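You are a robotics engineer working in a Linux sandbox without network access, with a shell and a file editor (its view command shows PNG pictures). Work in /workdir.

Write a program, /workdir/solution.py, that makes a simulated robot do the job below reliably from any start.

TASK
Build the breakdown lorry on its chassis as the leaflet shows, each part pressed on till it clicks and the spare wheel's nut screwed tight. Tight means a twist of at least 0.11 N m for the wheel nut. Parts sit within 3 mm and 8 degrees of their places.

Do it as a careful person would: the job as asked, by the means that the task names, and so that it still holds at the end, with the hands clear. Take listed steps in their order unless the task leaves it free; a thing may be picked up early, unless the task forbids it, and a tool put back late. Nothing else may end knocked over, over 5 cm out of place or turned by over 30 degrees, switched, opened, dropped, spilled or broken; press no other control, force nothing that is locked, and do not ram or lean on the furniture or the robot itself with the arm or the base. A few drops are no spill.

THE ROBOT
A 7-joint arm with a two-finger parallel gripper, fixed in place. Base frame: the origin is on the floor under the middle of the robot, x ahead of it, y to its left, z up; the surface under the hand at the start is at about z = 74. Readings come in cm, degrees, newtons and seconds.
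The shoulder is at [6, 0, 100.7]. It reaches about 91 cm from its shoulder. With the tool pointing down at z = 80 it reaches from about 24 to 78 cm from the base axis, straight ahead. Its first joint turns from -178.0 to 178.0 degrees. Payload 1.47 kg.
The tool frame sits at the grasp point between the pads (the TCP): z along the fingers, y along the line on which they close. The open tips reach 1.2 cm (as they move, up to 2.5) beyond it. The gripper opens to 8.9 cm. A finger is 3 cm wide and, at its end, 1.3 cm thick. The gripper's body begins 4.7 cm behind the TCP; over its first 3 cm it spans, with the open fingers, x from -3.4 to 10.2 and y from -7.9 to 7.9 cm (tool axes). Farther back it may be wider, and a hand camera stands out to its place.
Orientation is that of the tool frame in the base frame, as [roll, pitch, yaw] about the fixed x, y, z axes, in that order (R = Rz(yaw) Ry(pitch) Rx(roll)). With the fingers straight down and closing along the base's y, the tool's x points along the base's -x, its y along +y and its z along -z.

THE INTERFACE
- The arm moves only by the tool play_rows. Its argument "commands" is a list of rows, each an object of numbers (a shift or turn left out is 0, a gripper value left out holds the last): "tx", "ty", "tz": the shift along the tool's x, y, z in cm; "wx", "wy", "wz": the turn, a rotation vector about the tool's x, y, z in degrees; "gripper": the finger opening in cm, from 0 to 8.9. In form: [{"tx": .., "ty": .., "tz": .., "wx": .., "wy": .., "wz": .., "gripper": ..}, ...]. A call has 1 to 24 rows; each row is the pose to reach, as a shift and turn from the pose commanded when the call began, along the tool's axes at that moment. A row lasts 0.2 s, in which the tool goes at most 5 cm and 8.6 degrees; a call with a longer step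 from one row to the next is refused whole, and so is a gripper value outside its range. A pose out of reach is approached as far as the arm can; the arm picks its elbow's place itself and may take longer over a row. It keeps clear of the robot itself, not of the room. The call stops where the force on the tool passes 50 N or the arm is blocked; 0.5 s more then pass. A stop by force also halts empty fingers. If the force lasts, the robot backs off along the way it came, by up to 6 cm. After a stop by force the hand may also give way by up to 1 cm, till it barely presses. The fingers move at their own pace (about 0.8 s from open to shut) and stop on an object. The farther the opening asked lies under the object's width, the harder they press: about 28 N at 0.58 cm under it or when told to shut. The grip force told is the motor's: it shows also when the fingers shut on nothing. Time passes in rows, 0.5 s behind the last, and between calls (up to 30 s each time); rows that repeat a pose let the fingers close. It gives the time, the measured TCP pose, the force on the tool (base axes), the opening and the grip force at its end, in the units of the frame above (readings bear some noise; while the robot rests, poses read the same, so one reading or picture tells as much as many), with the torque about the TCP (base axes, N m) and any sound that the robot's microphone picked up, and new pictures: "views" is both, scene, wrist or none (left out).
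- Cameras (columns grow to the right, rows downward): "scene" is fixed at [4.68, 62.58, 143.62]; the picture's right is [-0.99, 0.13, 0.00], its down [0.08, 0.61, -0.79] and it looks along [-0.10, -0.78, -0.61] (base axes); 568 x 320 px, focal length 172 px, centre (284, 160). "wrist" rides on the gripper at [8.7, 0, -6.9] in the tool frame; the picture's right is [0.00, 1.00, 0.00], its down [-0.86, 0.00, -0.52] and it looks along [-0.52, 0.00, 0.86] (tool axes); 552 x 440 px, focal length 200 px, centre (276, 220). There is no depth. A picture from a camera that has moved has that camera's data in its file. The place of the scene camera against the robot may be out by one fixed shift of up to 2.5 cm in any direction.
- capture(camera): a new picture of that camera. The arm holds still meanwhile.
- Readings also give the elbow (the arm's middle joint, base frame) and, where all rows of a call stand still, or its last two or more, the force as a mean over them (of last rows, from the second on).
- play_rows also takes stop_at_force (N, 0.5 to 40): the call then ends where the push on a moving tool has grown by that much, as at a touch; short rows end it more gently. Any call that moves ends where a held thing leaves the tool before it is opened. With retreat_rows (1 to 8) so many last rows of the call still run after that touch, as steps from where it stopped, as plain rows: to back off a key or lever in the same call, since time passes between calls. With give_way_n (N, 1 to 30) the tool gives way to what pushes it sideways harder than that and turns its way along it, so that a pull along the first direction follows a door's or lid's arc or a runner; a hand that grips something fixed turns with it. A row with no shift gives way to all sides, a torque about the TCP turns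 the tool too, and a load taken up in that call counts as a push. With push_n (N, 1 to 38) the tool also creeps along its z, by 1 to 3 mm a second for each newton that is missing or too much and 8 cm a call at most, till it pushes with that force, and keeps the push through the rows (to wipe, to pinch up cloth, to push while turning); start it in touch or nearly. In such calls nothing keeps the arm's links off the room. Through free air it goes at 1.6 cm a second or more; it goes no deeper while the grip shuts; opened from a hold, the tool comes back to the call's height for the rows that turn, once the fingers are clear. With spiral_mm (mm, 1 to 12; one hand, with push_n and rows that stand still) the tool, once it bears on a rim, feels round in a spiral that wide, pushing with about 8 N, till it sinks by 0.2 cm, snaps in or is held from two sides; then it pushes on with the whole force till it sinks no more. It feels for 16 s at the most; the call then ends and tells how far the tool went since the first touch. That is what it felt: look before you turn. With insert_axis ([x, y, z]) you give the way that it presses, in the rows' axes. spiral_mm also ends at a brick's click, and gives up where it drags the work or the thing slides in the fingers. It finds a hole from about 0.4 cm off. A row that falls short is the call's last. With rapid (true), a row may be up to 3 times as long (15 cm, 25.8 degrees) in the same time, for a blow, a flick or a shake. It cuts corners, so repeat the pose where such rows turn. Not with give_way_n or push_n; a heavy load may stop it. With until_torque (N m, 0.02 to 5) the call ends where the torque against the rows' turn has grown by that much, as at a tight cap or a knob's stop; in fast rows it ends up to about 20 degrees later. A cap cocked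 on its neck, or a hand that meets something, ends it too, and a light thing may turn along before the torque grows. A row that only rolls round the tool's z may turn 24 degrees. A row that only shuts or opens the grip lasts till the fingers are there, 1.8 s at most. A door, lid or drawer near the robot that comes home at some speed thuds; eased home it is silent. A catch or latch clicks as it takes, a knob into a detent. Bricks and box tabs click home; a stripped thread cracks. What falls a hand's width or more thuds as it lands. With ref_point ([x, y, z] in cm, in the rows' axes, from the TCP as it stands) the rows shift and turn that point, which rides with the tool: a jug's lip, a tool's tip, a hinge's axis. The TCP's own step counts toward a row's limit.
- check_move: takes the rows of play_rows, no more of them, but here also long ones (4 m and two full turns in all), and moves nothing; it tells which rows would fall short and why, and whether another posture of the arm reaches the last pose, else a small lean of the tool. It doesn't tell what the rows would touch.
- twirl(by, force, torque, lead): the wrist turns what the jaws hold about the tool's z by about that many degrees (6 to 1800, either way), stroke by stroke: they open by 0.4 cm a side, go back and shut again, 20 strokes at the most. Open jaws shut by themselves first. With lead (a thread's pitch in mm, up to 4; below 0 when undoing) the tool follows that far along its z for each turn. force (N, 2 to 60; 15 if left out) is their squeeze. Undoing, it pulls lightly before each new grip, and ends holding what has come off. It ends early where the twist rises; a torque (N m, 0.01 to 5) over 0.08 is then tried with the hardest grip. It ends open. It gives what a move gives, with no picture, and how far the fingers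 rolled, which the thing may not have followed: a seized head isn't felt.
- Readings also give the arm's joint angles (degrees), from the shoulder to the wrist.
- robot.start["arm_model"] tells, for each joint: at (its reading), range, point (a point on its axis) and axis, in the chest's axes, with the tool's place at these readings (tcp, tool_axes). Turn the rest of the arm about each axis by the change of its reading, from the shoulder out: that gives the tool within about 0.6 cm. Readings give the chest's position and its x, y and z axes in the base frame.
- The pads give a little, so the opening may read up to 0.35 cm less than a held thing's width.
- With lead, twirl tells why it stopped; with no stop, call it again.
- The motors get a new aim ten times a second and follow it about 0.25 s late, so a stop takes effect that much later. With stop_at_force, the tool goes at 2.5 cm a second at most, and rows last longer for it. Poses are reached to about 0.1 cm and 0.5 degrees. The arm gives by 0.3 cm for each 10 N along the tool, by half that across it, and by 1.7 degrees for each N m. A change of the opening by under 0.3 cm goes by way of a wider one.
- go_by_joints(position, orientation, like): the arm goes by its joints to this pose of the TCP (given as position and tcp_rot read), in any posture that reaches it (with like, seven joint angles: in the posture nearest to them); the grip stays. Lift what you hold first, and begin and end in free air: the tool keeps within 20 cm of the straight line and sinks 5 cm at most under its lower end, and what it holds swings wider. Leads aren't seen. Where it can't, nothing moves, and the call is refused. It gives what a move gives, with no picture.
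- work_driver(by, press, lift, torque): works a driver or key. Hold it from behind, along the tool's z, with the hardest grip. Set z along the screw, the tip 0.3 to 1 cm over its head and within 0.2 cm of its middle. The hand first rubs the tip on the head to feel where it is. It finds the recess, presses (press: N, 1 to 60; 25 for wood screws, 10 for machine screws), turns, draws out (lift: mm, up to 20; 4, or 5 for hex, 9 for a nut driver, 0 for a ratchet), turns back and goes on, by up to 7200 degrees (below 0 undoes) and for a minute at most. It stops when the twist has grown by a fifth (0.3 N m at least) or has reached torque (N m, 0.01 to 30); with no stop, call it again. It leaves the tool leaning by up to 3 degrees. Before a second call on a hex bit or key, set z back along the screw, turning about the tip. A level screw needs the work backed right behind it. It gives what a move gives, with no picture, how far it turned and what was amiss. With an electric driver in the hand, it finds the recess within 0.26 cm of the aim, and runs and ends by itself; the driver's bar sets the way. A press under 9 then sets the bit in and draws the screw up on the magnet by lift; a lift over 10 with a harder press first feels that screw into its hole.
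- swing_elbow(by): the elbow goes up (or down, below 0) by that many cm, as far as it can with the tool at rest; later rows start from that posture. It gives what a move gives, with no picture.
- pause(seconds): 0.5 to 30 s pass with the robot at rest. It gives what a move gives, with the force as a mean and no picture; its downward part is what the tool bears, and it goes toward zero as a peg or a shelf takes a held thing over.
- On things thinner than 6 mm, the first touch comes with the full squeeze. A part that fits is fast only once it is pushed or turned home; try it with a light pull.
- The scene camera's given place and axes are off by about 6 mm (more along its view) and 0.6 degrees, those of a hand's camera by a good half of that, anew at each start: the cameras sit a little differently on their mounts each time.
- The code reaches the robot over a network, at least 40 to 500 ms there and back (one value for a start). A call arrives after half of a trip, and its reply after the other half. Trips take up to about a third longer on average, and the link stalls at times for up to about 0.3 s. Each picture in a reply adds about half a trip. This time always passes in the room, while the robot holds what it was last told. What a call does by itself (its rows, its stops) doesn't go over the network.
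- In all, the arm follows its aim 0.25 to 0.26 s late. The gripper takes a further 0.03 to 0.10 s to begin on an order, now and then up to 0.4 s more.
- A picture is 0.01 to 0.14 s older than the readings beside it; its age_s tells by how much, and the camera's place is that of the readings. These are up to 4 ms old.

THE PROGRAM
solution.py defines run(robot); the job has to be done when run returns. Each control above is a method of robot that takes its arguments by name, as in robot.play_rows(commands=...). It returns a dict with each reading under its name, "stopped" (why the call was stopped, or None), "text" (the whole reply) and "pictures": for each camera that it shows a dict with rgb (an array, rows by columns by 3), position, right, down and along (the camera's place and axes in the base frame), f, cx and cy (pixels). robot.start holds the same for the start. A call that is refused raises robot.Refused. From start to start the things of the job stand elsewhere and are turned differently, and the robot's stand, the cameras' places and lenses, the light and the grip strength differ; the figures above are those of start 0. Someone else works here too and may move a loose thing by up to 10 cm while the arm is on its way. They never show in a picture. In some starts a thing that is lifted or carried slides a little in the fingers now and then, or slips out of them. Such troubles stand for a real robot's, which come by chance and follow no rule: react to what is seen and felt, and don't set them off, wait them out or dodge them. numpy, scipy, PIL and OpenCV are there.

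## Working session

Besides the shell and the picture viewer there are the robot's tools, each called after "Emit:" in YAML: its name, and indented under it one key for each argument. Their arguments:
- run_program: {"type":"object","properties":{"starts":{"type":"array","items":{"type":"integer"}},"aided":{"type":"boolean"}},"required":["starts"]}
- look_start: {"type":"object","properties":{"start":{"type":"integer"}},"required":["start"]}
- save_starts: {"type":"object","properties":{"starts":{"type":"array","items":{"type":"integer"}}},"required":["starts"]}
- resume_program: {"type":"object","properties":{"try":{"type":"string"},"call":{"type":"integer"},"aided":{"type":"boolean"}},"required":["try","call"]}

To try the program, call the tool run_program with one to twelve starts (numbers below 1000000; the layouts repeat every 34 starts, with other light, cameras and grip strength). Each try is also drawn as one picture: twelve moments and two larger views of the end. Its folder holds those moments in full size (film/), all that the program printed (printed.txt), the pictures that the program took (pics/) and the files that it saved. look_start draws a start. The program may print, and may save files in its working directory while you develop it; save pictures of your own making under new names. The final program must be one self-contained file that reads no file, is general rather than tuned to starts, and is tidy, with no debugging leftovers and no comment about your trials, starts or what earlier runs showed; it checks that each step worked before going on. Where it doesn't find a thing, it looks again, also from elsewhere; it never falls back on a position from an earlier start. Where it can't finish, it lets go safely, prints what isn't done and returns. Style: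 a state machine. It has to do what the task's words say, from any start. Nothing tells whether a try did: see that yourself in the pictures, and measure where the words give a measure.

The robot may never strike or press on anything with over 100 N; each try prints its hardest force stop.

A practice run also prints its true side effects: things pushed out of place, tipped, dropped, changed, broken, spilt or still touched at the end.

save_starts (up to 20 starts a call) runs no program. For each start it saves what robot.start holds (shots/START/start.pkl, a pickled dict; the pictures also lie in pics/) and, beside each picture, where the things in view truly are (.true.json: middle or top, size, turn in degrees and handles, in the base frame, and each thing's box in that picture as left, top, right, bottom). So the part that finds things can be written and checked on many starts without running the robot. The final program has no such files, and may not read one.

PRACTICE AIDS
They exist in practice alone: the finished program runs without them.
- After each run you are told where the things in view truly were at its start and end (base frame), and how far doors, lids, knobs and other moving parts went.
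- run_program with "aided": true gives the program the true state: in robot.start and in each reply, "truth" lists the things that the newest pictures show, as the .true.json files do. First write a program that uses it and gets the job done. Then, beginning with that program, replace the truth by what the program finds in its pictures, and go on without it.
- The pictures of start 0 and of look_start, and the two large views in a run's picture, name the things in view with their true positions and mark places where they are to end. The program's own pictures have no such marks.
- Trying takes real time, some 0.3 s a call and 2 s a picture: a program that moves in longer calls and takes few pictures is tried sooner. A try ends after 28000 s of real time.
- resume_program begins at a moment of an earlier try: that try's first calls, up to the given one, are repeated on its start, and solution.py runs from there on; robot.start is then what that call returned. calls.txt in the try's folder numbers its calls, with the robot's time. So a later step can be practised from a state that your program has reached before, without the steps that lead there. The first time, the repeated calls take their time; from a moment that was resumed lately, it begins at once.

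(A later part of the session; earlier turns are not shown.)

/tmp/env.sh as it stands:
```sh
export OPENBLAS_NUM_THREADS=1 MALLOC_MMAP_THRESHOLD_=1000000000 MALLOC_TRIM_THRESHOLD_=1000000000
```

```bash
cd /workdir; cat src/f_plan.py; cat dev/z_debug.py
```

```text
# ------------------------------------------------------------ choosing grasps

SKEWS = sorted(itertools.product(range(-30, 31, 10), (0, -15, 15, -28, 28, -38, 38)), key=np.linalg.norm)[1:]


class Grasp:
    """A way to hold a part: the tool's pose in the part's frame and the width between the pads.

    The hand may come in askew, in another pose and round a wider span; the part then swivels as the fingers shut.
    """

    def __init__(self, tool, width, quality=0, entry=None, span=None):
        self.tool, self.width, self.quality = tool, width, quality
        self.entry, self.span = (tool, width) if entry is None else (entry, span)


def grasps_about(kind, axis, corners, angle):
    """Grasps that close along one axis of a part, the fingers turned by an angle about it."""
    y = np.eye(3)[axis]
    z = rot(y * angle) @ (-Z if axis < 2 else X)
    x = np.cross(y, z)
    low, high = corners.min(0), corners.max(0)
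    width, centre = high[axis] - low[axis], (low + high) / 2
    face = np.array(list(itertools.product(*[[centre[k]] if k == axis else np.arange(low[k] + 0.05, high[k], 0.1)
                                             for k in range(3)]))) - centre
    across, down = face @ x, face @ z
    own = (kind.shape.cloud - centre) @ np.c_[x, y, z]
    wide = np.vstack([own[np.abs(own[:, 1]) > width / 2 + 0.1] + s * 0.4 * X for s in SIDES])
    weight = (kind.shape.skin.mean(0) - centre) @ x
    sides = [0] if kind.round and angle == 0 and axis < 2 else np.arange(-2, 2.1, 0.4)
    for depth, side in itertools.product((0.7, 0.9, 1.1, 1.3, 1.6, 1.9, 2.3, 2.8), sides):
        tip = down.min() + depth
        touched = (np.abs(across - side) < 1.5) & (down < tip)
        if touched.sum() < 55 or tip > down.max() + 0.2:
            continue
        offset = np.array([side, 0, tip - tip_reach(width)])
        lever = abs(across[touched].mean() - weight)
        quality = min(touched.sum() / 100, 4) ** 0.5 - 0.3 * lever - 0.1 * abs(side) - 0.5 * (width > 7.5)
        for sign in SIDES:
            flip = np.array([sign, sign, 1])
            if body_clearance((own - offset) * flip) > 0.3 and hand_clearance((wide - offset) * flip, width, width + 1) > 0.2:
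                yield Grasp(pose(centre + np.c_[x, y, z] @ offset, np.c_[x, y, z] * flip), width, quality)


@cache
def grasps_of(kind, steepest=180):
    """All grasps of a part whose fingers lean no more than so much from its downward axis, the best first."""
    grasps = [grasp for axis, corners in kind.grips for angle in range(-170, 181, 10)
              if (abs(angle) if axis < 2 else 90) <= steepest for grasp in grasps_about(kind, axis, corners, angle)]
    return sorted(grasps, key=lambda grasp: -grasp.quality)


def lean(tool):
    return np.degrees(np.arccos(np.clip(-tool[2, 2], -1, 1)))


class Station:
    """A part in one pose among its surroundings; tells how well the hand fits there with a grasp."""

    def __init__(self, arm, bench, at, but=None, least=0.6):
        self.arm, self.bench, self.at, self.least = arm, bench, at, least
        points = bench.points_near(at[:3, 3], 55, but)
        self.points = points[np.hypot(*(points - at[:3, 3])[:, :2].T) < np.where(points[:, 2] > TABLE + 4, 27, 20)]
        self.tall = points[points[:, 2] > TABLE + 4][::3]
        self.postures = {}

    def clearance(self, tool, width, opened):
        corners = apply(tool, hand_corners(width, opened))
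        if self.bench.by_leaflet(corners).any():
            return -1
        heights = corners[:, 2] - np.maximum(self.bench.floor(corners), self.bench.floor(tool[:3, 3]))
        return min(heights.min(), hand_clearance(apply(inv(tool), self.points), width, opened))

    def forearm_room(self, tool):
        balls = np.vstack([self.arm.forearm(p) for p in (tool, tool @ STAND_OFF)])
        return np.linalg.norm(self.tall[:, None] - balls, axis=2).min(initial=99) - FOREARM_GIRTH

    def strain(self, tool):
        """How awkward the arm's posture is, from about 0 to 1; None where it cannot come there or has no room."""
        key = (*tool[:3, :2].round(1).ravel(), *(tool[:3, 3] // 1.5))
        if key not in self.postures:
            room = self.forearm_room(tool)
            joints = [self.arm.solve(p) for p in (tool, tool @ STAND_OFF, shifted(tool, 7 * Z))] if room > 0 else [None]
            self.postures[key] = None if any(j is None for j in joints) else (
                (joints[0][6] / 170) ** 4 + max(1 - joints[2][5] / 30, 0) + max(1 - room / 2, 0))
        return self.postures[key]

    def merit(self, tool, width, span=None):
        """At most zero; None where the grasp cannot be used, or has been tried twice."""
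        if span is None and abs(tool[2, 1]) > 0.35 or lean(tool) > 62 or self.arm.spare_reach(tool) < 0:
            return None
        tried = sum(np.linalg.norm((tool - old)[:3, 3]) < 3 and (tool * old)[:3, 2].sum() > 0.96
                    and abs((tool * old)[:3, 1].sum()) > 0.96 for old in self.bench.tried)
        room = self.clearance(tool, width, (span or width) + self.least) if tried < 2 else 0
        strain = self.strain(tool) if room > 0.14 else None
        return None if strain is None else -2 * max(0.45 - room, 0) - 0.2 * max(1 - room, 0) - 0.6 * strain - 0.4 * tried

    def square(self, kind, tool, width):
        """The merit of coming in squarely, and that grasp; or None."""
        merit = self.merit(self.at @ tool, width)
        return None if merit is None else (merit, Grasp(tool, width))

    def askew(self, kind, tool, width):
        """The merit of the least skew with which the hand fits, and that grasp; or None."""
        square, tip = self.at @ tool, tip_reach(width)
        pinch, level = apply(square, Z * (tip - 0.5)), unit(np.cross(square[:3, 1], Z))
        for roll, yaw in SKEWS:
            entry = pose(pinch, rot(Z * yaw) @ rot(level * roll)) @ pose(-pinch) @ square
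            if self.arm.spare_reach(entry) < 0.4:
                continue
            own = apply(inv(entry) @ self.at, kind.shape.cloud)
            beside = own[np.abs(own[:, 0]) < 1.7]
            sides = beside[beside[:, 2] < tip - 0.45, 1]
            if len(sides) and min(sides.max(), -sides.min()) > 0.3 * width and body_clearance(own) > 0.3:
                span = max(2 * np.abs(beside[beside[:, 2] < tip + 0.2, 1]).max(), width)
                merit = self.merit(entry, width, span) if span < OPEN - 0.6 else None
                if merit is not None:
                    return merit - 0.03 * np.hypot(roll, yaw), Grasp(tool, width, 0, inv(self.at) @ entry, span)
        return None

    def opening(self, tool, width, most):
        """The widest gap, up to so much more than the width, that leaves the fingers some room."""
        room = min(self.clearance(tool, width, width + self.least), 0.4) - 0.02
        roomy = [e for e in (0.6, 0.8, 1.0, 1.4, 1.8) if e <= most and self.clearance(tool, width, width + e) > room]
        return min(width + max(roomy + [0.5]), OPEN)


class Plan:
    """Take a part with a grasp to a goal: its place in the chassis' frame, or a pose from which it settles into a rest."""

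    def __init__(self, grasp, goal, rest=None):
        self.grasp, self.goal, self.rest, self.final = grasp, goal, rest, rest is None


def plan_mounting(arm, bench, part, place, but):
    """The best grasp that serves both where the part lies and at its place on the lorry, or None."""
    pick, goal = Station(arm, bench, part.at, but), Station(arm, bench, bench.chassis @ place, but, least=0)
    best, top = None, -np.inf
    steepest = 0 if part.kind.round else 20
    least_turn = min(apart(part.at, goal.at @ twin)[1] for twin in part.kind.twins)
    for grasp in sorted(grasps_of(part.kind, steepest), key=lambda grasp: 0.04 * lean(grasp.tool) - grasp.quality):
        promise = grasp.quality - 0.04 * lean(grasp.tool)
        if promise < top + 0.02:
            break
        picks = [(pick.merit(part.at @ twin @ grasp.tool, grasp.width), k) for k, twin in enumerate(part.kind.twins)]
        picks = [pair for pair in picks if pair[0] is not None]
        if not picks or promise + max(picks)[0] < top:
            continue
        for twin in part.kind.twins:
            at_goal = goal.merit(goal.at @ twin @ grasp.tool, grasp.width)
            for at_pick, k in picks if at_goal is not None else ():
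                first = part.kind.twins[k]
                merit = promise + at_pick + at_goal - 0.002 * (apart(part.at @ first, goal.at @ twin)[1] - least_turn)
                if merit > top:
                    top, best = merit, Plan(Grasp(first @ grasp.tool, grasp.width, merit), place @ twin @ inv(first))
    return best


def plan_pressing(arm, bench, kind, place):
    """The tool pose in which the tips of the shut fingers bear on a mounted part and on nothing else; or None."""
    at, own, tip = bench.chassis @ place, kind.shape.cloud, tip_reach(0)
    station, tools = Station(arm, bench, at), []
    for spot, yaw in itertools.product(((0, 0), (-1, 0), (0, 1.2)), range(0, 360, 90)):
        under = own[(np.abs((own[:, :2] - spot) @ rot(Z * yaw)[:2, :2]) < (1.5, 0.65)).all(1)]
        tool = at @ pose((*spot, under[:, 2].max(initial=0) + tip), facing_down(yaw))
        if len(under) and station.merit(shifted(tool, 0.4 * Z), 0) is not None:
            tools.append((tool[2, 3] + 0.3 * np.hypot(*spot), tool))
    return min(tools, key=lambda pair: pair[0])[1] if tools else None


class Stance:
    """An attitude in which a part can be let go so that it settles into a rest, and the grasps that allow it."""

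    def __init__(self, kind, rest, settled, axis, tilt):
        self.rest, self.settled, self.tilt = rest, settled, tilt
        self.at = self.tipped(kind, axis, tilt)
        self.usable = bare_table_grasps(kind, self.at) & (np.abs(grasp_table(kind)[0][:, axis, 1]) > 0.9)
        heights = [apply(self.tipped(kind, axis, tilt * more), kind.shape.skin.mean(0))[2] for more in (1.4, 1.5)]
        self.usable &= heights[1] >= heights[0]

    def tipped(self, kind, axis, tilt):
        at = spin(self.settled[:3, axis], tilt) @ self.settled
        return shifted(at, -Z * apply(at, kind.shape.vertices)[:, 2].min())


@cache
def grasp_table(kind):
    """Of all a part's grasps: the tool's axes, the hand's corners and the quality."""
    grasps = grasps_of(kind)
    corners = [apply(grasp.tool, hand_corners(grasp.width, grasp.width + 0.6)) for grasp in grasps]
    return np.array([g.tool[:3, :3] for g in grasps]), np.array(corners), np.array([g.quality for g in grasps])


def bare_table_grasps(kind, at):
    axes, corners, _ = grasp_table(kind)
    up = at[2, :3]
    room = (corners @ up).min(1) - (kind.shape.vertices @ up).min()
    return (room > 0.22) & (axes[:, :, 2] @ up < -np.cos(np.radians(62))) & (np.abs(axes[:, :, 1] @ up) < 0.35)


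@cache
def stances_of(kind):
    """All stances of a part, and for each rest the number of moves that it takes to stand the part upright."""
    stances = [Stance(kind, index, rest @ twin, axis, tilt)
               for index, rest in enumerate(kind.rests) for twin in kind.twins[:None if index else 1]
               for axis in range(3) if abs((rest @ twin)[2, axis]) < 0.2 for tilt in (0, -10, 10, -20, 20)]
    stances = [stance for stance in stances if stance.usable.any()]
    moves = [0] + [9] * (len(kind.rests) - 1)
    for _ in range(3):
        for start, end in itertools.product(stances, stances):
            if not start.tilt and moves[end.rest] + 1 < moves[start.rest] and (start.usable & end.usable).any():
                moves[start.rest] = moves[end.rest] + 1
    return stances, moves


def set_down_choices(kind, at):
    """(twin, grasp, stance, moves left): those that leave the fewest moves, and of them the safest, come first."""
    stances, moves = stances_of(kind)
    axes, _, quality = grasp_table(kind)
    choices = []
    for twin, stance in itertools.product(kind.twins, stances):
        index = np.flatnonzero(bare_table_grasps(kind, at @ twin) & stance.usable)
        upright = -axes[index, :, 2] @ ((at @ twin)[2, :3] + stance.at[2, :3])
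        merit = quality[index] + 0.8 * upright - 0.015 * abs(stance.tilt) - 10 * moves[stance.rest]
        choices += [(m, twin, grasps_of(kind)[i], stance, moves[stance.rest]) for m, i in zip(merit, index)]
    return sorted(choices, key=lambda choice: -choice[0])


def plan_set_down(arm, bench, part, place, askew=False):
    """A move to a free spot, from where the part is nearer to being mounted at its place; or None."""
    kind, pick = part.kind, Station(arm, bench, part.at, part)
    choices, tried = [], Counter()
    for merit, twin, grasp, stance, left in set_down_choices(kind, part.at):
        if len(choices) > 80 or choices and merit < max(choice[0] for choice in choices):
            break
        attitude = tuple((twin @ grasp.tool)[:3, :3].round(2).ravel())
        tried[attitude] += not stance.tilt
        if not askew or not stance.tilt and tried[attitude] < 5:
            way = (pick.askew if askew else pick.square)(kind, twin @ grasp.tool, grasp.width)
            choices += [(merit + way[0], twin, way[1], stance, left)] if way else []
    for _, twin, grasp, stance, left in sorted(choices, key=lambda choice: -choice[0])[:3]:
        landings = []
        for spot, yaw in itertools.product(bench.free_spots(part), range(0, 360, 30)):
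            frame = pose(spot, rot(Z * yaw)) @ pose(apply(stance.settled, kind.shape.middle) * (-1, -1, 0))
            goal = frame @ stance.at @ inv(twin)
            merit = Station(arm, bench, goal, part).merit(goal @ grasp.tool, grasp.width)
            if merit is not None:
                landings.append((merit - 0.002 * np.linalg.norm(spot - part.middle), goal, frame @ stance.settled @ inv(twin)))
        for _, goal, rest in sorted(landings, key=lambda landing: -landing[0])[:12]:
            if place is None or can_go_on(arm, bench, Part(kind, rest), part, place, left):
                return Plan(grasp, goal, rest)
    return None


def can_go_on(arm, bench, moved, part, place, left):
    if not left:
        return plan_mounting(arm, bench, moved, place, part) is not None
    pick = Station(arm, bench, moved.at, part)
    return any(pick.merit(moved.at @ twin @ grasp.tool, grasp.width) is not None
               for _, twin, grasp, _, after in set_down_choices(moved.kind, moved.at)[:200] if after < left)


# ===================== dev only
import pickle as _pk, time as _tm, traceback as _tb, base64 as _b64, zlib as _zl
np.set_printoptions(precision=2, suppress=True, linewidth=200)
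_LOG, _OUT, _B, _SNAP = [], [], [], []
_RESUME = None
_TN = {'lorry seat': 'seat', 'lorry cab': 'cab', 'front bumper': 'bumper', 'lorry bonnet': 'bonnet'}
_OX = {'dashboard': -.36, 'bumper': .15, 'bonnet': .07, 'crane jib': -1.3}
def note(*a):
    _OUT.append(' '.join(str(x) for x in a))
    with open('trace.txt', 'a') as f: f.write(_OUT[-1] + '\n')
def _true(b, kind, near):
    T = [t for t in b.arm.reply.get('truth', []) if _TN.get(t['name'], t['name']) == kind.name]
    if not T: return ''
    t = min(T, key=lambda t: np.linalg.norm(np.array(t['centre']) - apply(near, kind.shape.middle))); R = rot(Z * t['yaw'])
    at = pose(np.array([*t['centre'][:2], t['foot_top_z'][0]]) + R @ (X * _OX.get(kind.name, 0)), R)
    d = min(((wrap(heading(near[:, 0]) - heading((at @ w)[:, 0]))) for w in kind.twins), key=abs)
    if t['tilt'] > 45: return f"mid-true {apply(near, kind.shape.middle) - t['centre']} tilt {t['tilt']}"
    return f"est-true {near[:3, 3] - at[:3, 3]} {0 if kind.round else d:.1f} tilt {t['tilt']}"
_call = Arm.call
def _logged(self, control, **a):
    t0 = _tm.time(); before = self.reply
    try: return _call(self, control, **a)
    finally:
        r = self.reply; b = _B[0]; b.calls += r is not before; b.wait += _tm.time() - t0
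        if r is not before and (r.get('stopped') or r.get('heard') or 'left the tool' in r['text'] or 'spiral_mm' in a):
            note('     !', b.calls, b.state, str(r.get('stopped'))[:48], r.get('heard'), r['ft_force'], r['position'], 'LEFT' * ('left the tool' in r['text']))
Arm.call = _logged
def _state(b):
    B = b.bench
    return dict(state=b.state, call=b.calls, mount=b.camera.mount, held=b.hold and b.hold.pose, hold=b.hold and dict(b.hold.__dict__, shape=None), part=b.part and (b.part.kind.name, b.part.at), index=B.loose.index(b.part) if b.part in B.loose else None,
                plan=b.plan and (b.plan.grasp.tool, b.plan.grasp.width, b.plan.goal, b.plan.rest), entry=b.plan and (b.plan.grasp.entry, b.plan.grasp.span), tries=b.tries, last_seen=b.last_seen, stand=B.stand, chassis=B.chassis, loose=[(p.kind.name, p.at, p.score) for p in B.loose],
                mounted=[(k.name, p) for k, p in B.mounted], trays=[(r.high, a) for r, a in B.trays], table=None if B.table is None else _zl.compress(np.packbits(B.table).tobytes()))
def restore(B, d):
    B.chassis = d['chassis']; B.stand = d.get('stand', d['chassis']); B.trays = [(TRAY_RIM, a) for h, a in d['trays']]
    B.table = None if d['table'] is None else np.unpackbits(np.frombuffer(_zl.decompress(d['table']), np.uint8))[:GRID[..., 0].size].reshape(GRID.shape[:2]) > 0
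    B.rebuild([(KINDS[n], p) for n, p in d['mounted']])
    B.loose = [Part(KINDS[n], a, s) for n, a, s in d['loose']]
_pic = Builder.picture
def _picture(self):
    v = _pic(self)
    _LOG.append(dict(_state(self), jpg=cv2.imencode('.png', v.rgb)[1], f=v.f, tool=v.tool, gap=v.gap, truth=self.arm.reply.get('truth')))
    return v
Builder.picture = _picture
def _wrap(name):
    f = getattr(Builder, name)
    def g(b):
        c0 = b.calls; b.state = name; _SNAP.append(_state(b)); p = b.part; ch = b.bench.chassis; before = {id(q): q for q in b.bench.loose}
        try: nxt = f(b)
        except Exception as e:
            note(f'[{b.calls} {b.arm.reply["t"]:.0f}s] {name} RAISED {e!r} {b.arm.joints} {b.arm.pose[:3, 3]} spare {b.arm.spare_reach(b.arm.pose):.1f}'); raise
        x = ''
        if name == 'survey' and b.bench.chassis is not None: x = f"{b.bench.chassis[:3, 3]} {heading(b.bench.chassis[:, 0]):.1f} mount {twist_from(CAMERA_MOUNT, b.camera.mount)} missing {[k.name for k in b.bench.missing()]}"
        if name == 'choose' and b.part: x = f'==== {b.part.kind.name} try {b.tries}'
        if name in ('locate', 'search', 'look_round'):
            now = {id(q): q for q in b.bench.loose}
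            x = ' '.join([f'-{q.kind.name}' for i, q in before.items() if i not in now] + [f'+{q.kind.name}{q.middle}up{q.at[2, 2]:.1f}s{q.score:.2f}' for i, q in now.items() if i not in before])
        if name == 'locate' and p in b.bench.loose: x += f" views {len(b.views)} score {p.score:.2f} up {p.at[2, 2]:.2f} {_true(b, p.kind, p.at)}"
        if name in ('prepare', 'bring_near') and b.plan: g_ = b.plan.grasp; x = f"final {b.plan.final} w {g_.width:.1f} q {g_.quality:.2f} skew {apart(g_.tool, g_.entry)[1]:.0f} lean {lean(p.at @ g_.entry):.0f} tip {apply(g_.tool, Z * tip_reach(g_.width))}"
        if name == 'grip': x = f"gap {b.arm.gap} force {b.arm.reply['finger_force']}"
        if name == 'align' and b.hold is not None: x = f"chassis {twist_from(ch, b.bench.chassis)[[0, 1, 5]]} {_true(b, p.kind, b.arm.pose @ b.hold.pose)}"
        if name in ('press', 'screw', 'feel') and b.hold is not None: x = f"off {b.arm.pose[:3, 3] - b.target()[:3, 3]} F {b.arm.force}"
        if name in ('square_up',): x = _true(b, p.kind, b.arm.pose @ b.hold.pose)
        if name == 'lift' and b.calls - c0 > 1: x = f'HIDDEN {b.calls - c0}'
        if name == 'release': x = _true(b, p.kind, b.bench.chassis @ b.plan.goal)
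        x += ''.join(_X); _X.clear()
        if x or nxt is None or name not in ('carry', 'approach', 'begin', 'lift') or name == 'approach' and nxt != b.grip: note(f'[{b.calls} {b.arm.reply["t"]:.0f}s] {name}>{nxt and nxt.__name__} {x}')
        return nxt
    g.__name__ = name; setattr(Builder, name, g)
for _n in 'begin survey choose search locate bring_near prepare approach grip carry align set_down press feel back_off put_back screw unscrew look_round release dropped recover give_up inspect lift square_up press_again retake'.split():
    if hasattr(Builder, _n): _wrap(_n)
_X = []
def _spy(owner, name, show):
    f = owner[name] if isinstance(owner, dict) else getattr(owner, name)
    def g(*a, **k):
        r = f(*a, **k); _X.append(show(r, *a)); return r
    owner.__setitem__(name, g) if isinstance(owner, dict) else setattr(owner, name, g)
_spy(Bench, 'study', lambda r, *a: f' lead {r:.0f}')
_spy(Bench, 'still_mounted', lambda r, B, v: f' kept {len(r)}/{len(B.mounted)}')
_spy(Bench, 'shows_mounted', lambda r, *a: f' shown {r:.2f}')
_spy(Hold, 'update', lambda r, h, v: f' hand {r:.2f} n{len(h.points)}' + ('' if h.pose is h.first else f' SLID {twist_from(h.first, h.pose)[[0, 2, 4]]}'))
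_spy(globals(), 'calibrate', lambda r, *a: f' cal {r[1]:.2f}')
_spy(globals(), 'track', lambda r, v, sh, *a: f' track {r[1]:.2f}' if sh is _B[0].bench.built and _B[0].state != 'survey' else '')
_spy(globals(), 'judge', lambda r, *a: f' above {r[0]:.2f}' if _B[0].state == 'approach' else '')
_spy(Hold, 'follow_roll', lambda r, h, v: f' roll {heading((inv(inv(_B[0].plan.grasp.tool)) @ h.pose)[:, 0]):.1f}')
_spy(globals(), 'foot_roll', lambda r, *a: f' foot {r:.1f}')
_spy(Arm, 'call', lambda r, s, c: f" twirl {r['fingers rolled']} {r['stopped']}" if c == 'twirl' else '')
_init = Builder.__init__
def _i(self, robot):
    self.calls = self.wait = 0; self.state = ''; _B[:] = [self]
    d = _RESUME and _pk.loads(_b64.b64decode(_RESUME))
    if d: robot.start.update(d['model']) if 'arm_model' not in robot.start else None
    _init(self, robot); self.model = {k: robot.start[k] for k in ('arm_model', 'chest position')}
    if d:
        restore(self.bench, d); self.camera.mount, self.tries, self.calls = d['mount'], d['tries'], d['call']
        if d.get('hold'): self.hold = Hold.__new__(Hold); self.hold.__dict__ = d['hold']
        self.part = None if d['index'] is None else self.bench.loose[d['index']]
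        if self.hold: self.hold.shape = self.part.kind.shape
        self.plan = d['plan'] and Plan(Grasp(d['plan'][0], d['plan'][1], 0, *(d.get('entry') or ())), *d['plan'][2:])
        self.begin = getattr(self, d['state']); self.last_seen = d.get('last_seen'); self.lorry_lost = False
Builder.__init__ = _i
_run = run
def run(robot):
    t0 = _tm.time()
    try: _run(robot)
    except Exception: note(_tb.format_exc()); print(_tb.format_exc()[-400:])
    b = _B[0]
    _pk.dump(_LOG, open('views.pkl', 'wb')); _pk.dump((_SNAP, b.model), open('snaps.pkl', 'wb'))
    print(f'mounted {len(b.bench.mounted)} pics {len(_LOG)} real {_tm.time() - t0:.0f}s waiting {b.wait:.0f}s')
```

```bash
cd /workdir; cat src/c_arm.py; cat dev/summ.py dev/resume.py dev/t_short.py dev/q4.py dev/q5.py
```

```text
# ------------------------------------------------------------------- the arm

OPEN = 8.9
STAND_OFF = pose(-5.5 * Z)
FOREARM_GIRTH = 10.8
CAMERA_MOUNT = pose((8.66, 0, -6.95), rot((-24.42, -24.42, 87.62)))


def tip_reach(gap):
    """How far the fingertips stand out beyond the tool point; the fingers swing on 5.5 cm links."""
    return np.sqrt(5.5 ** 2 - (gap / 2 - 0.9) ** 2) - 3.0


def finger_solids(gap):
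    tip, solids = tip_reach(gap), []
    for s in SIDES:
        outline = [(0.6, 1.0), (1.25, 1.4), (1.6, 3.9), (3.4, 5.6), (3.4, 9), (0.3, 9), (0.3, 3.9)]
        solids.append(("black", box(3.0, (s * gap / 2, s * (gap / 2 + 0.62)), (tip - 3.9, tip))))
        solids.append(("black", np.array([(a * (0.6 if back < 3 else 1.5), s * (gap / 2 + out), tip - back)
                                          for a in SIDES for out, back in outline])))
    return solids


def body_clearance(points):
    """The least distance of points (tool frame) from the gripper's body, the camera and the box opposite it."""
    x, y, z = points[:, 0], np.abs(points[:, 1]), points[:, 2]
    body = np.maximum.reduce([-3.5 - x, x - 10.4, y - 7.9, z + 4.7])
    return np.minimum(body, np.maximum.reduce([-6.2 - x, x, y - 3, z + 7.5])).min()


def hand_clearance(points, shut, opened):
    """The least distance of points (tool frame) from the hand, its fingers anywhere between two gaps."""
    if not len(points):
        return np.inf
    x, y, z = points[:, 0], np.abs(points[:, 1]), points[:, 2]
    back = tip_reach(shut) - z
    wedge = (y - opened / 2 - np.minimum(0.65 + 0.5 * np.maximum(back, 0), 3.5)) * 0.9
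    finger = np.maximum.reduce([np.abs(x) - 1.5, shut / 2 - y, wedge, -back])
    return min(finger.min(), body_clearance(points) - 0.3)


def hand_corners(shut, opened):
    return np.vstack([box(3.0, opened + 1.3, (0, tip_reach(shut))), box((-3.5, 10.4), 15.8, (-12, -4.7)), (-6.2, 0, -7.5)])


def hand_outline(gap):
    """Points a few cm apart that bound the fingertips, the gripper's body and the wrist."""
    grids = [((-1.5, 1.5), (-5, -1.7, 1.7, 5), [tip_reach(gap)]), ((-3.5, 1, 5.7, 10.4), (-7.9, -4, 0, 4, 7.9), (-4.7, -12)),
             ((-5, 0, 5), (-5, 0, 5), (-18, -25)), ([-6.2], [0], (-7.5, -13))]
    return np.array([point for grid in grids for point in itertools.product(*grid)])


class Blocked(Exception):
    """A move did not get where it should."""


class Dropped(Exception):
    """The held part has left the fingers."""


class Arm:
    """Kinematics and moves. Every move is reckoned from the measured pose."""

    def __init__(self, robot):
        self.robot = robot
        model, chest = robot.start["arm_model"], np.array(robot.start["chest position"])
        self.rest, self.limits = np.array(model["at"]), np.array(model["range"]) + (5, -5)
        self.pivots, self.axes = model["point"] + chest, unit(np.array(model["axis"]))
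        tool_axes = Rotation.from_matrix(np.array(model["tool_axes"]).T).as_matrix()
        self.rest_pose = pose(model["tcp"] + chest, tool_axes)
        self.shoulder, elbow, wrist = self.pivots[[1, 3, 5]]
        self.full_stretch = np.linalg.norm(elbow - self.shoulder) + np.linalg.norm(wrist - elbow)
        local = apply(inv(self.rest_pose), wrist)
        self.wrist_back, self.wrist_aside = -local[2], np.hypot(*local[:2])
        self.sounds = Counter()
        self._read(robot.start)

    def _read(self, reply):
        self.reply = reply
        self.pose = pose(reply["position"], Rotation.from_euler("xyz", reply["tcp_rot"], degrees=True).as_matrix())
        self.gap, self.joints = reply["finger_gap"], np.array(reply["joint angles"])
        self.force = np.array(reply.get("mean force", reply["ft_force"]))
        self.sounds.update({sound: str(reply.get("heard")).count(sound) for sound in ("snap", "pop")})
        return reply

    def call(self, control, **arguments):
        try:
            reply = self._read(getattr(self.robot, control)(**arguments))
        except self.robot.Refused as refusal:
            raise Blocked(f"{control} was refused: {refusal}") from None
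        if "left the tool" in reply["text"]:
            raise Dropped()
        return reply

    def forward(self, joints):
        """The tool's pose, and a point on each joint's axis and its direction."""
        chain, pivots, axes = np.eye(4), [], []
        for pivot, axis, angle in zip(self.pivots, self.axes, joints - self.rest):
            pivots.append(apply(chain, pivot))
            axes.append(chain[:3, :3] @ axis)
            turn = rot(axis * angle)
            chain = chain @ pose(pivot - turn @ pivot, turn)
        return chain @ self.rest_pose, np.array(pivots), np.array(axes)

    def wrist(self, tool):
        """Where the tool's axis passes the wrist, seen from the shoulder."""
        return tool[:3, 3] - self.wrist_back * tool[:3, 2] - self.shoulder

    def wrist_joint(self, tool):
        """The wrist joint, which lies beside the tool's axis, seen from the shoulder."""
        wrist, axis = self.wrist(tool), tool[:3, 2]
        return wrist - self.wrist_aside * unit(wrist - axis * (wrist @ axis))

    def spare_reach(self, tool):
        return self.full_stretch - np.linalg.norm(self.wrist_joint(tool))

    def forearm(self, tool):
        """The centres of two balls that hold the wrist and the bulge of the forearm."""
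        return self.shoulder + np.outer((1, 0.85), self.wrist_joint(tool)) + np.outer((0, 2), Z)

    def solve(self, target, at_ease=True):
        """Joint angles for a pose with the elbow up, or None where the arm cannot come there, or not at ease."""
        wrist = self.wrist(target)
        if self.spare_reach(target) < 0.35 or np.hypot(*wrist[:2]) < 19:
            return None
        bearing = heading(wrist)
        level = aligning(target[:3, 2], -Z) @ target[:3, 0]
        joints = np.array([bearing, 10, 0, 100, 0, 70, np.clip(wrap(bearing - heading(level)), -170, 170)])
        ease = np.array([1, 1, 0.2, 1, 1, 1, 1])
        for _ in range(40):
            now, pivots, axes = self.forward(joints)
            error = np.r_[target[:3, 3] - now[:3, 3], 30 * np.radians(rotvec(target @ inv(now)))]
            if np.linalg.norm(error) < 0.03:
                return joints if not at_ease or joints[3] > 27 and joints[5] > 8 and abs(joints[2]) < 15 else None
            jacobian = np.c_[np.cross(axes, now[:3, 3] - pivots), 30 * axes].T * ease
            step = np.degrees(jacobian.T @ np.linalg.solve(jacobian @ jacobian.T + 4 * np.eye(6), error)) * ease
            joints = np.clip(joints + step / max(1, np.abs(step).max() / 25), *self.limits.T)
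        return None

    def within_reach(self, target):
        """The pose, drawn in towards the robot or pushed out as far as it takes to reach it."""
        outward = unit((target[:3, 3] - self.shoulder) * (1, 1, 0))
        way = -outward if np.hypot(*(target[:3, 3] - self.shoulder)[:2]) > 45 else outward
        for distance in np.arange(0, 24, 1.5):
            if self.solve(shifted(target, way * distance)) is not None:
                return shifted(target, way * distance)
        raise Blocked("out of reach")

    def play(self, path, gap=None, **options):
        """Plays the poses of a path as rows, in as many calls as it takes."""
        views = options.pop("views", "none")
        for first in range(0, len(path), 20):
            rows = []
            for target in path[first:first + 20]:
                local = inv(self.pose) @ target
                row = dict(zip(("tx", "ty", "tz", "wx", "wy", "wz"), np.r_[local[:3, 3], rotvec(local)].tolist()))
                rows.append(row if gap is None else {**row, "gripper": float(np.clip(gap, 0, OPEN))})
            last = first + 20 >= len(path)
            self.call("play_rows", commands=rows, views=views if last else "none", **options)
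            if self.reply["stopped"] or not last and apart(self.pose, path[first + 19])[0] > 1:
                break
        return self.reply

    @staticmethod
    def line(start, end, pace=3.5):
        distance, angle = apart(start, end)
        count = int(max(distance / pace, angle / 7.5)) + 1
        twist = np.r_[end[:3, 3] - start[:3, 3], rotvec(end @ inv(start))]
        return [nudged(start, twist * k / count) for k in range(1, count + 1)]

    def arc(self, start, end):
        """A path round the robot's base; the wrist turns the way that its joints allow."""
        joints, goal = self.joints, self.solve(end, at_ease=False)
        if goal is None:
            raise Blocked("out of reach")
        a, b = start[:3, 3] - self.shoulder, end[:3, 3] - self.shoulder
        off_start = rotvec(start @ inv(self.forward(joints)[0]))
        dense = []
        for t in np.linspace(0, 1, 121)[1:]:
            radius = np.hypot(*a[:2]) * (1 - t) + np.hypot(*b[:2]) * t
            at = rot(Z * (heading(a) + t * wrap(heading(b) - heading(a)))) @ (radius, 0, a[2] * (1 - t) + b[2] * t)
            turn = rot(off_start * (1 - t)) @ self.forward(joints + t * (goal - joints))[0][:3, :3]
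            dense.append(pose(self.shoulder + at, turn))
        path = [start]
        for here, ahead in zip(dense, dense[1:]):
            distance, angle = apart(path[-1], ahead)
            if distance > 3.6 or angle > 7:
                path.append(here)
        return path[1:] + [end]

    def follow(self, path, gap=None, **options):
        """Plays a path to its end, or raises Blocked."""
        self.play(path + path[-1:], gap, **options)
        distance, angle = apart(self.pose, path[-1])
        if self.reply["stopped"] or distance > 0.8 or angle > 3:
            raise Blocked(self.reply["stopped"] or "the arm fell short")

    def move(self, target, gap=None, pace=3.5, **options):
        self.follow(self.line(self.pose, target, pace), gap, **options)

    def settle(self, target, tolerance=0.05):
        """Takes up the small error that is left after a move."""
        for _ in range(3):
            distance, angle = apart(self.pose, target)
            if distance < tolerance and angle < 0.35:
                break
            self.move(target, pace=1)

    def set_gap(self, gap, **options):
        self.play([self.pose] * 4, gap, **options)

    def unfold(self, target):
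        """Goes by the joints into the plain elbow-up posture."""
        target = self.within_reach(target)
        angles = Rotation.from_matrix(target[:3, :3]).as_euler("xyz", degrees=True)
        self.call("go_by_joints", position=target[:3, 3].tolist(), orientation=angles.tolist(),
                  like=self.solve(target).tolist())

# summ.py batch: statistics and the unusual lines of the traces
import sys,glob,re,collections,numpy as np
np.set_printoptions(precision=2,suppress=True,linewidth=200)
S=collections.defaultdict(list)
for f in sorted(glob.glob(f'/workdir/runs/{sys.argv[1]}_start*/trace.txt')):
    run=f.split('start')[1].split('/')[0]; kind=''; odd=[]
    for l in open(f):
        m=re.search(r'==== (.*) try (\d+)',l)
        if m: kind=m[1]
        for key in('score','above','hand','track','shown','cal'):
            for x in re.findall(rf' {key} (-?[\d.]+)',l): S[key].append((float(x),run,kind))
        x=re.findall(r' lead (-?[\d.]+|inf)',l)
        if x: S['lead'].append((float(x[-1]),run,kind))
        if re.search(r'RAISED|SLID|>(feel|bring_near|back_off|put_back|search|look_round|set_down|unscrew|survey|give_up)|(locate|approach|grip|prepare)>choose|LEFT|HIDDEN| pop|! \d+ (release|set_down|approach|carry|lift) stop|press_again|thud|crack|Traceback| [-+][a-z]',l) and 'begin' not in l:
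            odd.append(f'  {kind}: '+re.sub(r'\s+',' ',l)[:170])
    if len(sys.argv)>2 and (run in sys.argv[2:] or 'all' in sys.argv): print(run); print('\n'.join(odd[:25]))
for k,v in S.items():
    v.sort(); print(k,len(v),np.percentile([x[0] for x in v],[10,50]),[f'{a:g} {r} {n}' for a,r,n in v[:5]])
# resume.py run call [state]: appends the builder's state at that call to solution.py
import sys,pickle,base64
S,model=pickle.load(open(f'/workdir/runs/{sys.argv[1]}/snaps.pkl','rb'))
c=[d for d in S if d['call']==int(sys.argv[2]) and (len(sys.argv)<4 or d['state']==sys.argv[3])]
d=dict(c[0],model=model); print(d['state'],d['call'],len(d['mounted']))
open('/workdir/solution.py','a').write(f'_RESUME = {base64.b64encode(pickle.dumps(d))!r}\n')
from lib import *
class R: pass
def builder(run,call,state):
    S,model=pickle.load(open(f'/workdir/runs/{run}/snaps.pkl','rb')); d=[d for d in S if d['call']==call and d['state']==state][0]
    r=R(); r.start=pickle.load(open(f"/workdir/shots/{run.split('start')[1]}/start.pkl",'rb')) if os.path.exists(f"/workdir/shots/{run.split('start')[1]}") else pickle.load(open('/workdir/shots/0/start.pkl','rb'))
    r.start.update(model); b=Builder(r); L=load(run); _,b.bench=scene(dict(d,jpg=L[0]['jpg'],f=200,tool=L[0]['tool'],gap=8.9)); b.camera.mount=d['mount']; b.tries=d['tries']
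    b.part=None if d['index'] is None else b.bench.loose[d['index']]; return b
if __name__=='__main__':
  for run,call in (('012_start12',177),('012_start28',318)):
    b=builder(run,call,'locate'); arm=b.arm; bear=heading(b.part.middle-arm.shoulder)
    arm.pose=pose(arm.shoulder+rot(Z*bear)@(52,0,0),facing_down(bear)); arm.joints=arm.solve(arm.pose); print(b.part.middle,arm.limits.T)
    def follow(path,gap=None,**o):
        for p in path[::3]+path[-1:]: print(p[:3,3],'%.1f'%np.linalg.norm(arm.wrist(p)),'lean %.0f'%lean(p),arm.solve(p))
        raise Blocked()
    arm.follow=follow
    try: b.look_aslant()
    except Blocked: pass
from lib import *
out=[]
for run in sorted(glob.glob('/workdir/runs/02[056]_*')+glob.glob('/workdir/runs/017_*')):
  run=run.split('/')[-1]; L=load(run); k=0
  for d in L:
    if d['part'] and d['part'][0]=='exhaust stack' and d['state'] in('square_up','release','align'):
        t=min(true_of(d,'exhaust stack'),key=lambda t:np.linalg.norm(t['centre']-d['tool'][:3,3]),default=None)
        out.append((run,d,t))
pickle.dump(out,open('/tmp/stack.pkl','wb'))
from lib import *
D=pickle.load(open('/tmp/stack.pkl','rb')); R={}
for run,d,t in D:
    if not t or d['state']=='align': continue
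    v,B=scene(d)
    if d['state']=='release': at=B.chassis@d['plan'][2]; oth=B.lorry()
    else: at=v.tool@inv(d['plan'][0]); oth=[]
    if np.linalg.norm(at[:3,3]-truepose(t)[:3,3])>1: continue
    true=(wrap(t['yaw']-heading(at[:,0]))+45)%90-45
    r=foot_roll([v],at,oth); R.setdefault(d['state'],[]).append(r-true)
    if abs(r-true)>3.5 or abs(true)>4: print(run,d['call'],d['state'],'%.1f %.1f'%(true,r))
for k,e in R.items(): print(k,len(e),np.sqrt(np.mean(np.square(e),0)),np.abs(e).max(0))
```

```bash
cd /workdir; . /tmp/env.sh; python dev/summ.py 027 all | cut -c1-200; cat /tmp/x2.py
```

```text
35
  dashboard: [58 212s] locate>prepare -seat +seat[46.45 14.79 75.98]up1.0s0.58 views 2 score 0.62 up 1.00 est-true [ 0.01 -0. -0. ] -0.6 tilt 0 lead 117 
  spare wheel: [207 623s] press>feel off [0.01 0.02 1.08] F [-1. 1. 0.8] 
  exhaust stack: [266 938s] lift>square_up HIDDEN 2 
  exhaust stack: [269 948s] align>press chassis [ 0. 0.01 -0.01] est-true [-0.05 0.04 0.06] -0.2 tilt 0 hand 0.76 n787 SLID [0. 0. 0.] track 0.62 
  exhaust stack: [293 1016s] align>press chassis [ 0.03 0. -0.11] est-true [ 0. -0. -0.] -0.5 tilt 0 hand 0.82 n769 SLID [0. 0. 0.] track 0.61 
36
  seat: [85 298s] approach>choose above 0.00 
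  seat: [88 309s] locate>prepare -seat +seat[59.74 35.6 76.39]up1.0s0.69 views 2 score 0.84 up 1.00 est-true [0.01 0.02 0. ] -1.6 tilt 0 lead 215 
  bonnet: [188 620s] align>set_down chassis [0. 0. 0.] est-true [-0.01 0.06 -0.02] 0.1 tilt 0 hand 0.53 n842 
  bonnet:  ! 190 set_down stopped in row 11: the force on the tool changed None [0.1, 0.8, -0.3] [39.95, 45.15, 77.9] 
  spare wheel: [235 765s] press>feel off [0.08 0.08 2.97] F [-0.2 -0.5 1.1] 
  exhaust stack: [292 1088s] lift>square_up HIDDEN 2 
  exhaust stack: [295 1099s] align>press chassis [0.01 0. 0.13] est-true [-0. -0. 0.01] 0.3 tilt 0 hand 0.76 n825 SLID [0. 0. 0.] track 0.66 
  exhaust stack: [322 1178s] align>press chassis [ 0.02 -0.01 -0.07] est-true [ 0.03 -0.1 -0.04] -0.5 tilt 0 hand 0.70 n850 SLID [0. 0. 0.] track 0.67 
37
  seat: [79 256s] approach>choose above 0.00 
  seat: [82 265s] locate>prepare -seat +seat[41.52 15.91 75.99]up1.0s0.82 views 2 score 0.79 up 1.00 est-true [-0.02 0.04 0. ] -0.7 tilt 0 lead 219 
  exhaust stack: [261 900s] lift>square_up HIDDEN 2 
  exhaust stack: [264 910s] align>press chassis [-0.01 0.03 0.01] est-true [-0.04 -0.03 0.08] -0.3 tilt 0 hand 0.75 n602 SLID [0. 0. 0.] track 0.64 
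  exhaust stack: [287 974s] align>press chassis [ 0.04 -0.01 -0.11] est-true [ 0.01 -0.08 0.07] -0.0 tilt 1 hand 0.76 n806 SLID [0. 0. 0.] track 0.64 
  crane post: [309 1042s] align>press chassis [ 0.01 -0.02 0.01] est-true [-0.04 -0.14 0.1 ] -0.2 tilt 3 hand 0.76 n813 SLID [0.14 0.3 3. ] track 0.77 
  crane jib: [331 1096s] align>press chassis [-0. 0.05 0.02] est-true [-0.03 0.11 0.2 ] -0.2 tilt 2 hand 0.80 n805 SLID [-0.07 0.03 -2. ] track 0.64 
38
  cab: [138 402s] align>press chassis [-0. -0.04 -0.12] est-true [-0.01 -0.02 0.01] 0.2 tilt 1 hand 0.91 n895 SLID [0. 0.66 0. ] track 0.69 
  exhaust stack: [267 902s] lift>square_up HIDDEN 2 
  exhaust stack: [270 912s] align>press chassis [-0.04 0.04 -0.01] est-true [ 0.01 0.05 -0.12] 0.9 tilt 0 hand 0.65 n846 SLID [0. 0. 0.] track 0.61 
  exhaust stack: [297 982s] align>press chassis [0.05 0.01 0.16] est-true [0.08 0.03 0.02] -1.3 tilt 0 hand 0.73 n754 SLID [0. 0. 0.] track 0.61 
39
  drive motor: [48 165s] lift>carry HIDDEN 2 
  dashboard: [60 193s] locate>prepare -cab +cab[50.83 28.22 78.09]up1.0s0.69 views 2 score 0.57 up 1.00 est-true [-0.05 0.03 -0. ] -0.0 tilt 0 lead 51 
  dashboard: [71 219s] lift>carry HIDDEN 2 
  bonnet: [188 523s] press>feel off [-0.01 0.04 0.07] F [-0.5 0.3 -0.2] 
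  bonnet: [189 539s] feel>back_off off [-0.03 0.49 -0.38] F [-0.05 0.16 7.48] 
  bonnet:  ! 190 back_off None pop [0.6, 0.0, 0.3] [56.97, 13.46, 85.6] 
  bonnet:  ! 192 carry stopped in row 7: the force on the tool changed None [0.4, 0.6, 1.0] [56.87, 12.99, 91.22] 
  bonnet: [192 546s] carry RAISED Blocked("stopped in row 7: the force on the tool changed by as much as was asked; the commanded pose now lies on the row's line, as far along as t
  bonnet: [193 548s] recover>put_back 
  bonnet: [195 555s] align>set_down chassis [0. 0. 0.] est-true [ 0.02 -0.08 -0.08] 0.5 tilt 1 hand 0.81 n847 SLID [-0.54 -0.31 -5. ] 
  bonnet:  ! 197 set_down stopped in row 10: the force on the tool changed None [-0.3, -0.9, 1.3] [61.34, 40.57, 78.56] 
  bonnet: [199 566s] choose>survey ==== bonnet try 2 
  bonnet: [216 650s] inspect>press_again track 0.66 kept 7/7 
  bonnet:  ! 219 press_again stopped in row 16: the force on the tool changed None [0.1, 0.1, -0.4] [56.84, 17.68, 84.64] 
  bonnet:  ! 223 press_again stopped in row 16: the force on the tool changed None [-0.4, 0.2, 1.0] [56.91, 6.39, 90.45] 
  bonnet:  ! 227 press_again stopped in row 17: the force on the tool changed None [-0.2, 0.0, 1.4] [56.93, 13.07, 85.91] 
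  bonnet:  ! 232 press_again stopped in row 16: the force on the tool changed None [-0.4, -0.4, 1.2] [56.91, 0.76, 85.64] 
  bonnet: [233 704s] press_again>choose 
  exhaust stack: [334 1125s] lift>square_up HIDDEN 2 
  exhaust stack: [337 1134s] align>press chassis [ 0.02 -0.02 0.02] est-true [-0.02 0.01 -0.05] -1.2 tilt 0 hand 0.66 n803 SLID [0. 0. 0.] track 0.65 
  exhaust stack: [362 1198s] align>press chassis [-0.03 0.01 -0.05] est-true [ 0.03 -0.12 0.05] 0.4 tilt 0 hand 0.63 n800 SLID [0. 0. 0.] track 0.62 
41
  drive motor: [49 165s] align>press chassis [-0.05 -0.05 -0.13] est-true [-0.07 -0.01 -0.02] 0.0 tilt 0 hand 0.68 n805 SLID [0. 0.36 0. ] track 0.67 
  dashboard: [63 208s] approach>choose above 0.00 
  dashboard: [68 223s] locate>choose -dashboard +dashboard[43.64 51.56 75.93]up1.0s0.79 
  dashboard: [86 275s] align>press chassis [0.01 0.04 0.09] est-true [ 0.17 -0.05 0.16] -0.4 tilt 3 hand 0.74 n753 SLID [0.1 0.2 3. ] track 0.62 
  exhaust stack: [284 949s] align>press chassis [0.06 0.05 0.08] est-true [-0.02 0.12 0.06] 0.7 tilt 0 hand 0.77 n770 SLID [0. 0. 0.] track 0.62 
  exhaust stack: [310 1014s] align>press chassis [ 0. -0.04 0. ] est-true [ 0. -0.04 0.06] -0.1 tilt 1 hand 0.72 n810 SLID [0. 0. 0.] track 0.59 
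42
  drive motor: [39 163s] approach>choose above 0.06 
  drive motor: [42 174s] locate>choose -drive motor +drive motor[32.88 19.63 75.44]up1.0s0.78 
  spare wheel: [209 659s] press>feel off [ 0.04 -0. 1.01] F [-0.1 0.2 -0.3] 
  exhaust stack: [269 994s] lift>square_up HIDDEN 2 
  exhaust stack: [272 1005s] align>press chassis [ 0.04 0.04 -0.01] est-true [ 0.04 0.05 -0.07] 0.1 tilt 1 hand 0.68 n817 SLID [0. 0. 0.] track 0.65 
  exhaust stack: [296 1074s] align>press chassis [ 0.01 -0.01 -0.03] est-true [-0.01 -0.09 0.02] -0.7 tilt 0 hand 0.84 n846 SLID [0. 0. 0.] track 0.63 
47
  exhaust stack: [264 901s] lift>square_up HIDDEN 2 
  exhaust stack: [267 911s] align>press chassis [ 0.02 0.05 -0.02] est-true [ 0. 0.05 -0.1 ] -0.3 tilt 0 hand 0.80 n809 SLID [0. 0. 0.] track 0.63 
  exhaust stack: [291 977s] align>press chassis [ 0.03 -0.02 -0.11] est-true [-0.01 -0.03 0.01] 0.0 tilt 0 hand 0.79 n738 SLID [0. 0. 0.] track 0.65 
50
  battery pack: [35 134s] press>feel off [0.08 0.08 0.37] F [-0.9 0.1 0.3] 
  bonnet: [182 553s] grip>choose gap 8.88 force 0.0 
  bonnet: [197 608s] grip>choose gap 8.07 force 0.1 
  bonnet: [202 630s] prepare>choose 
  bonnet: [216 698s] grip>choose gap 8.89 force 0.1 
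  bonnet: [216 698s] choose>search ==== bonnet try 5 
  bonnet: [231 744s] search>choose -exhaust stack +bonnet[61.63 65.34 76.28]up1.0s0.72 +exhaust stack[42.97 -0.43 78.31]up1.0s0.54 
  bonnet: [245 810s] grip>choose gap 8.87 force 0.0 
  bonnet: [248 823s] prepare>choose 
  bonnet: [266 903s] grip>choose gap 8.88 force 0.0 
  bonnet: [281 958s] grip>choose gap 8.89 force 0.0 
  bonnet: [281 958s] choose>search ==== bonnet try 10 
  bonnet: [296 1002s] search>choose -exhaust stack +bonnet[61.75 65.04 76.28]up1.0s0.70 +exhaust stack[42.99 -0.44 78.31]up1.0s0.56 
  bonnet: [301 1037s] prepare>choose 
  bonnet: [318 1112s] grip>choose gap 8.88 force 0.1 
  bonnet: [331 1163s] grip>choose gap 8.86 force 0.0 
  bonnet: [348 1225s] grip>choose gap 8.83 force 0.0 
  bonnet: [348 1225s] choose>search ==== bonnet try 15 
  bonnet: [363 1270s] search>choose -exhaust stack +bonnet[61.78 65.17 76.28]up1.0s0.82 +exhaust stack[42.99 -0.45 78.31]up1.0s0.57 
  bonnet: [378 1332s] grip>choose gap 8.82 force 0.1 
  bonnet: [393 1388s] grip>choose gap 8.79 force 0.0 
  bonnet: [407 1439s] grip>choose gap 8.74 force 0.0 
  bonnet: [412 1459s] prepare>choose 
  bonnet: [412 1459s] choose>search ==== bonnet try 20 
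  bonnet: [427 1513s] search>choose +bonnet[61.81 65.44 76.28]up1.0s0.76 
cal 11 [0.46 0.67] ['0.24 50 ', '0.46 50 ', '0.6 39 ', '0.62 41 ', '0.66 42 ']
score 149 [0.62 0.76] ['0.57 39 dashboard', '0.57 39 drive motor', '0.57 39 exhaust stack', '0.58 47 spare wheel', '0.59 39 spare wheel']
lead 149 [ 69.8 212. ] ['31 42 crane post', '43 39 exhaust stack', '45 35 bumper', '47 38 bumper', '48 50 bumper']
above 145 [0.55 0.71] ['0 36 seat', '0 37 seat', '0 41 dashboard', '0.06 42 drive motor', '0.45 39 exhaust stack']
hand 146 [0.65 0.8 ] ['0.5 41 bumper', '0.53 36 bonnet', '0.53 41 light bar', '0.54 39 bumper', '0.56 38 bumper']
track 137 [0.61 0.66] ['0.57 39 bonnet', '0.57 41 bumper', '0.57 41 crane jib', '0.59 39 crane post', '0.59 39 wheel nut']
shown 127 [0.53 0.67] ['0.39 39 battery pack', '0.4 38 battery pack', '0.43 36 battery pack', '0.44 47 battery pack', '0.45 41 wheel nut']

_rel0 = Builder.release
def _rel1(b):
    if b.part.kind is not STACK: return _rel0(b)
    b.state = 'x_held'; b.picture()
    r = _rel0(b)
    if r == b.retake: return r
    ch = b.bench.chassis; goal = b.bench.mounted[-1][1]; at = ch @ goal; side = np.sign(goal[1, 3]); pt = apply(at, Z * 0.8)
    back = b.arm.pose
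    for name, az, lean in (('x_rear', 15, -12), ('x_diag', 45, -12), ('x_side', 80, -12)):
        want = ch[:3, :3] @ rot(Z * az * side) @ X
        tools = [b.camera.aimed(pt, yaw, 17, lean, 0) for yaw in range(0, 360, 5)]
        tool = max(tools, key=lambda t: unit(((t @ b.camera.mount)[:3, 3] - pt) * (1, 1, 0)) @ want)
        tool = b.cleared([tool])[0]
        if b.arm.solve(tool) is None: continue
        b.state = name
        try: b.travel(tool, OPEN, views='wrist'); b.picture()
        except Blocked: pass
    return r
Builder.release = _rel1
_rel1.__name__ = 'release'
_fr = foot_roll
_FORCED = []
def foot_roll(views, at, others=()):
    r = _fr(views, at, others)
    if len(others) and not _FORCED and int(views[0].f * 100) % 2: _FORCED.append(1); _X.append(' FORCED'); return 9
    return r
```

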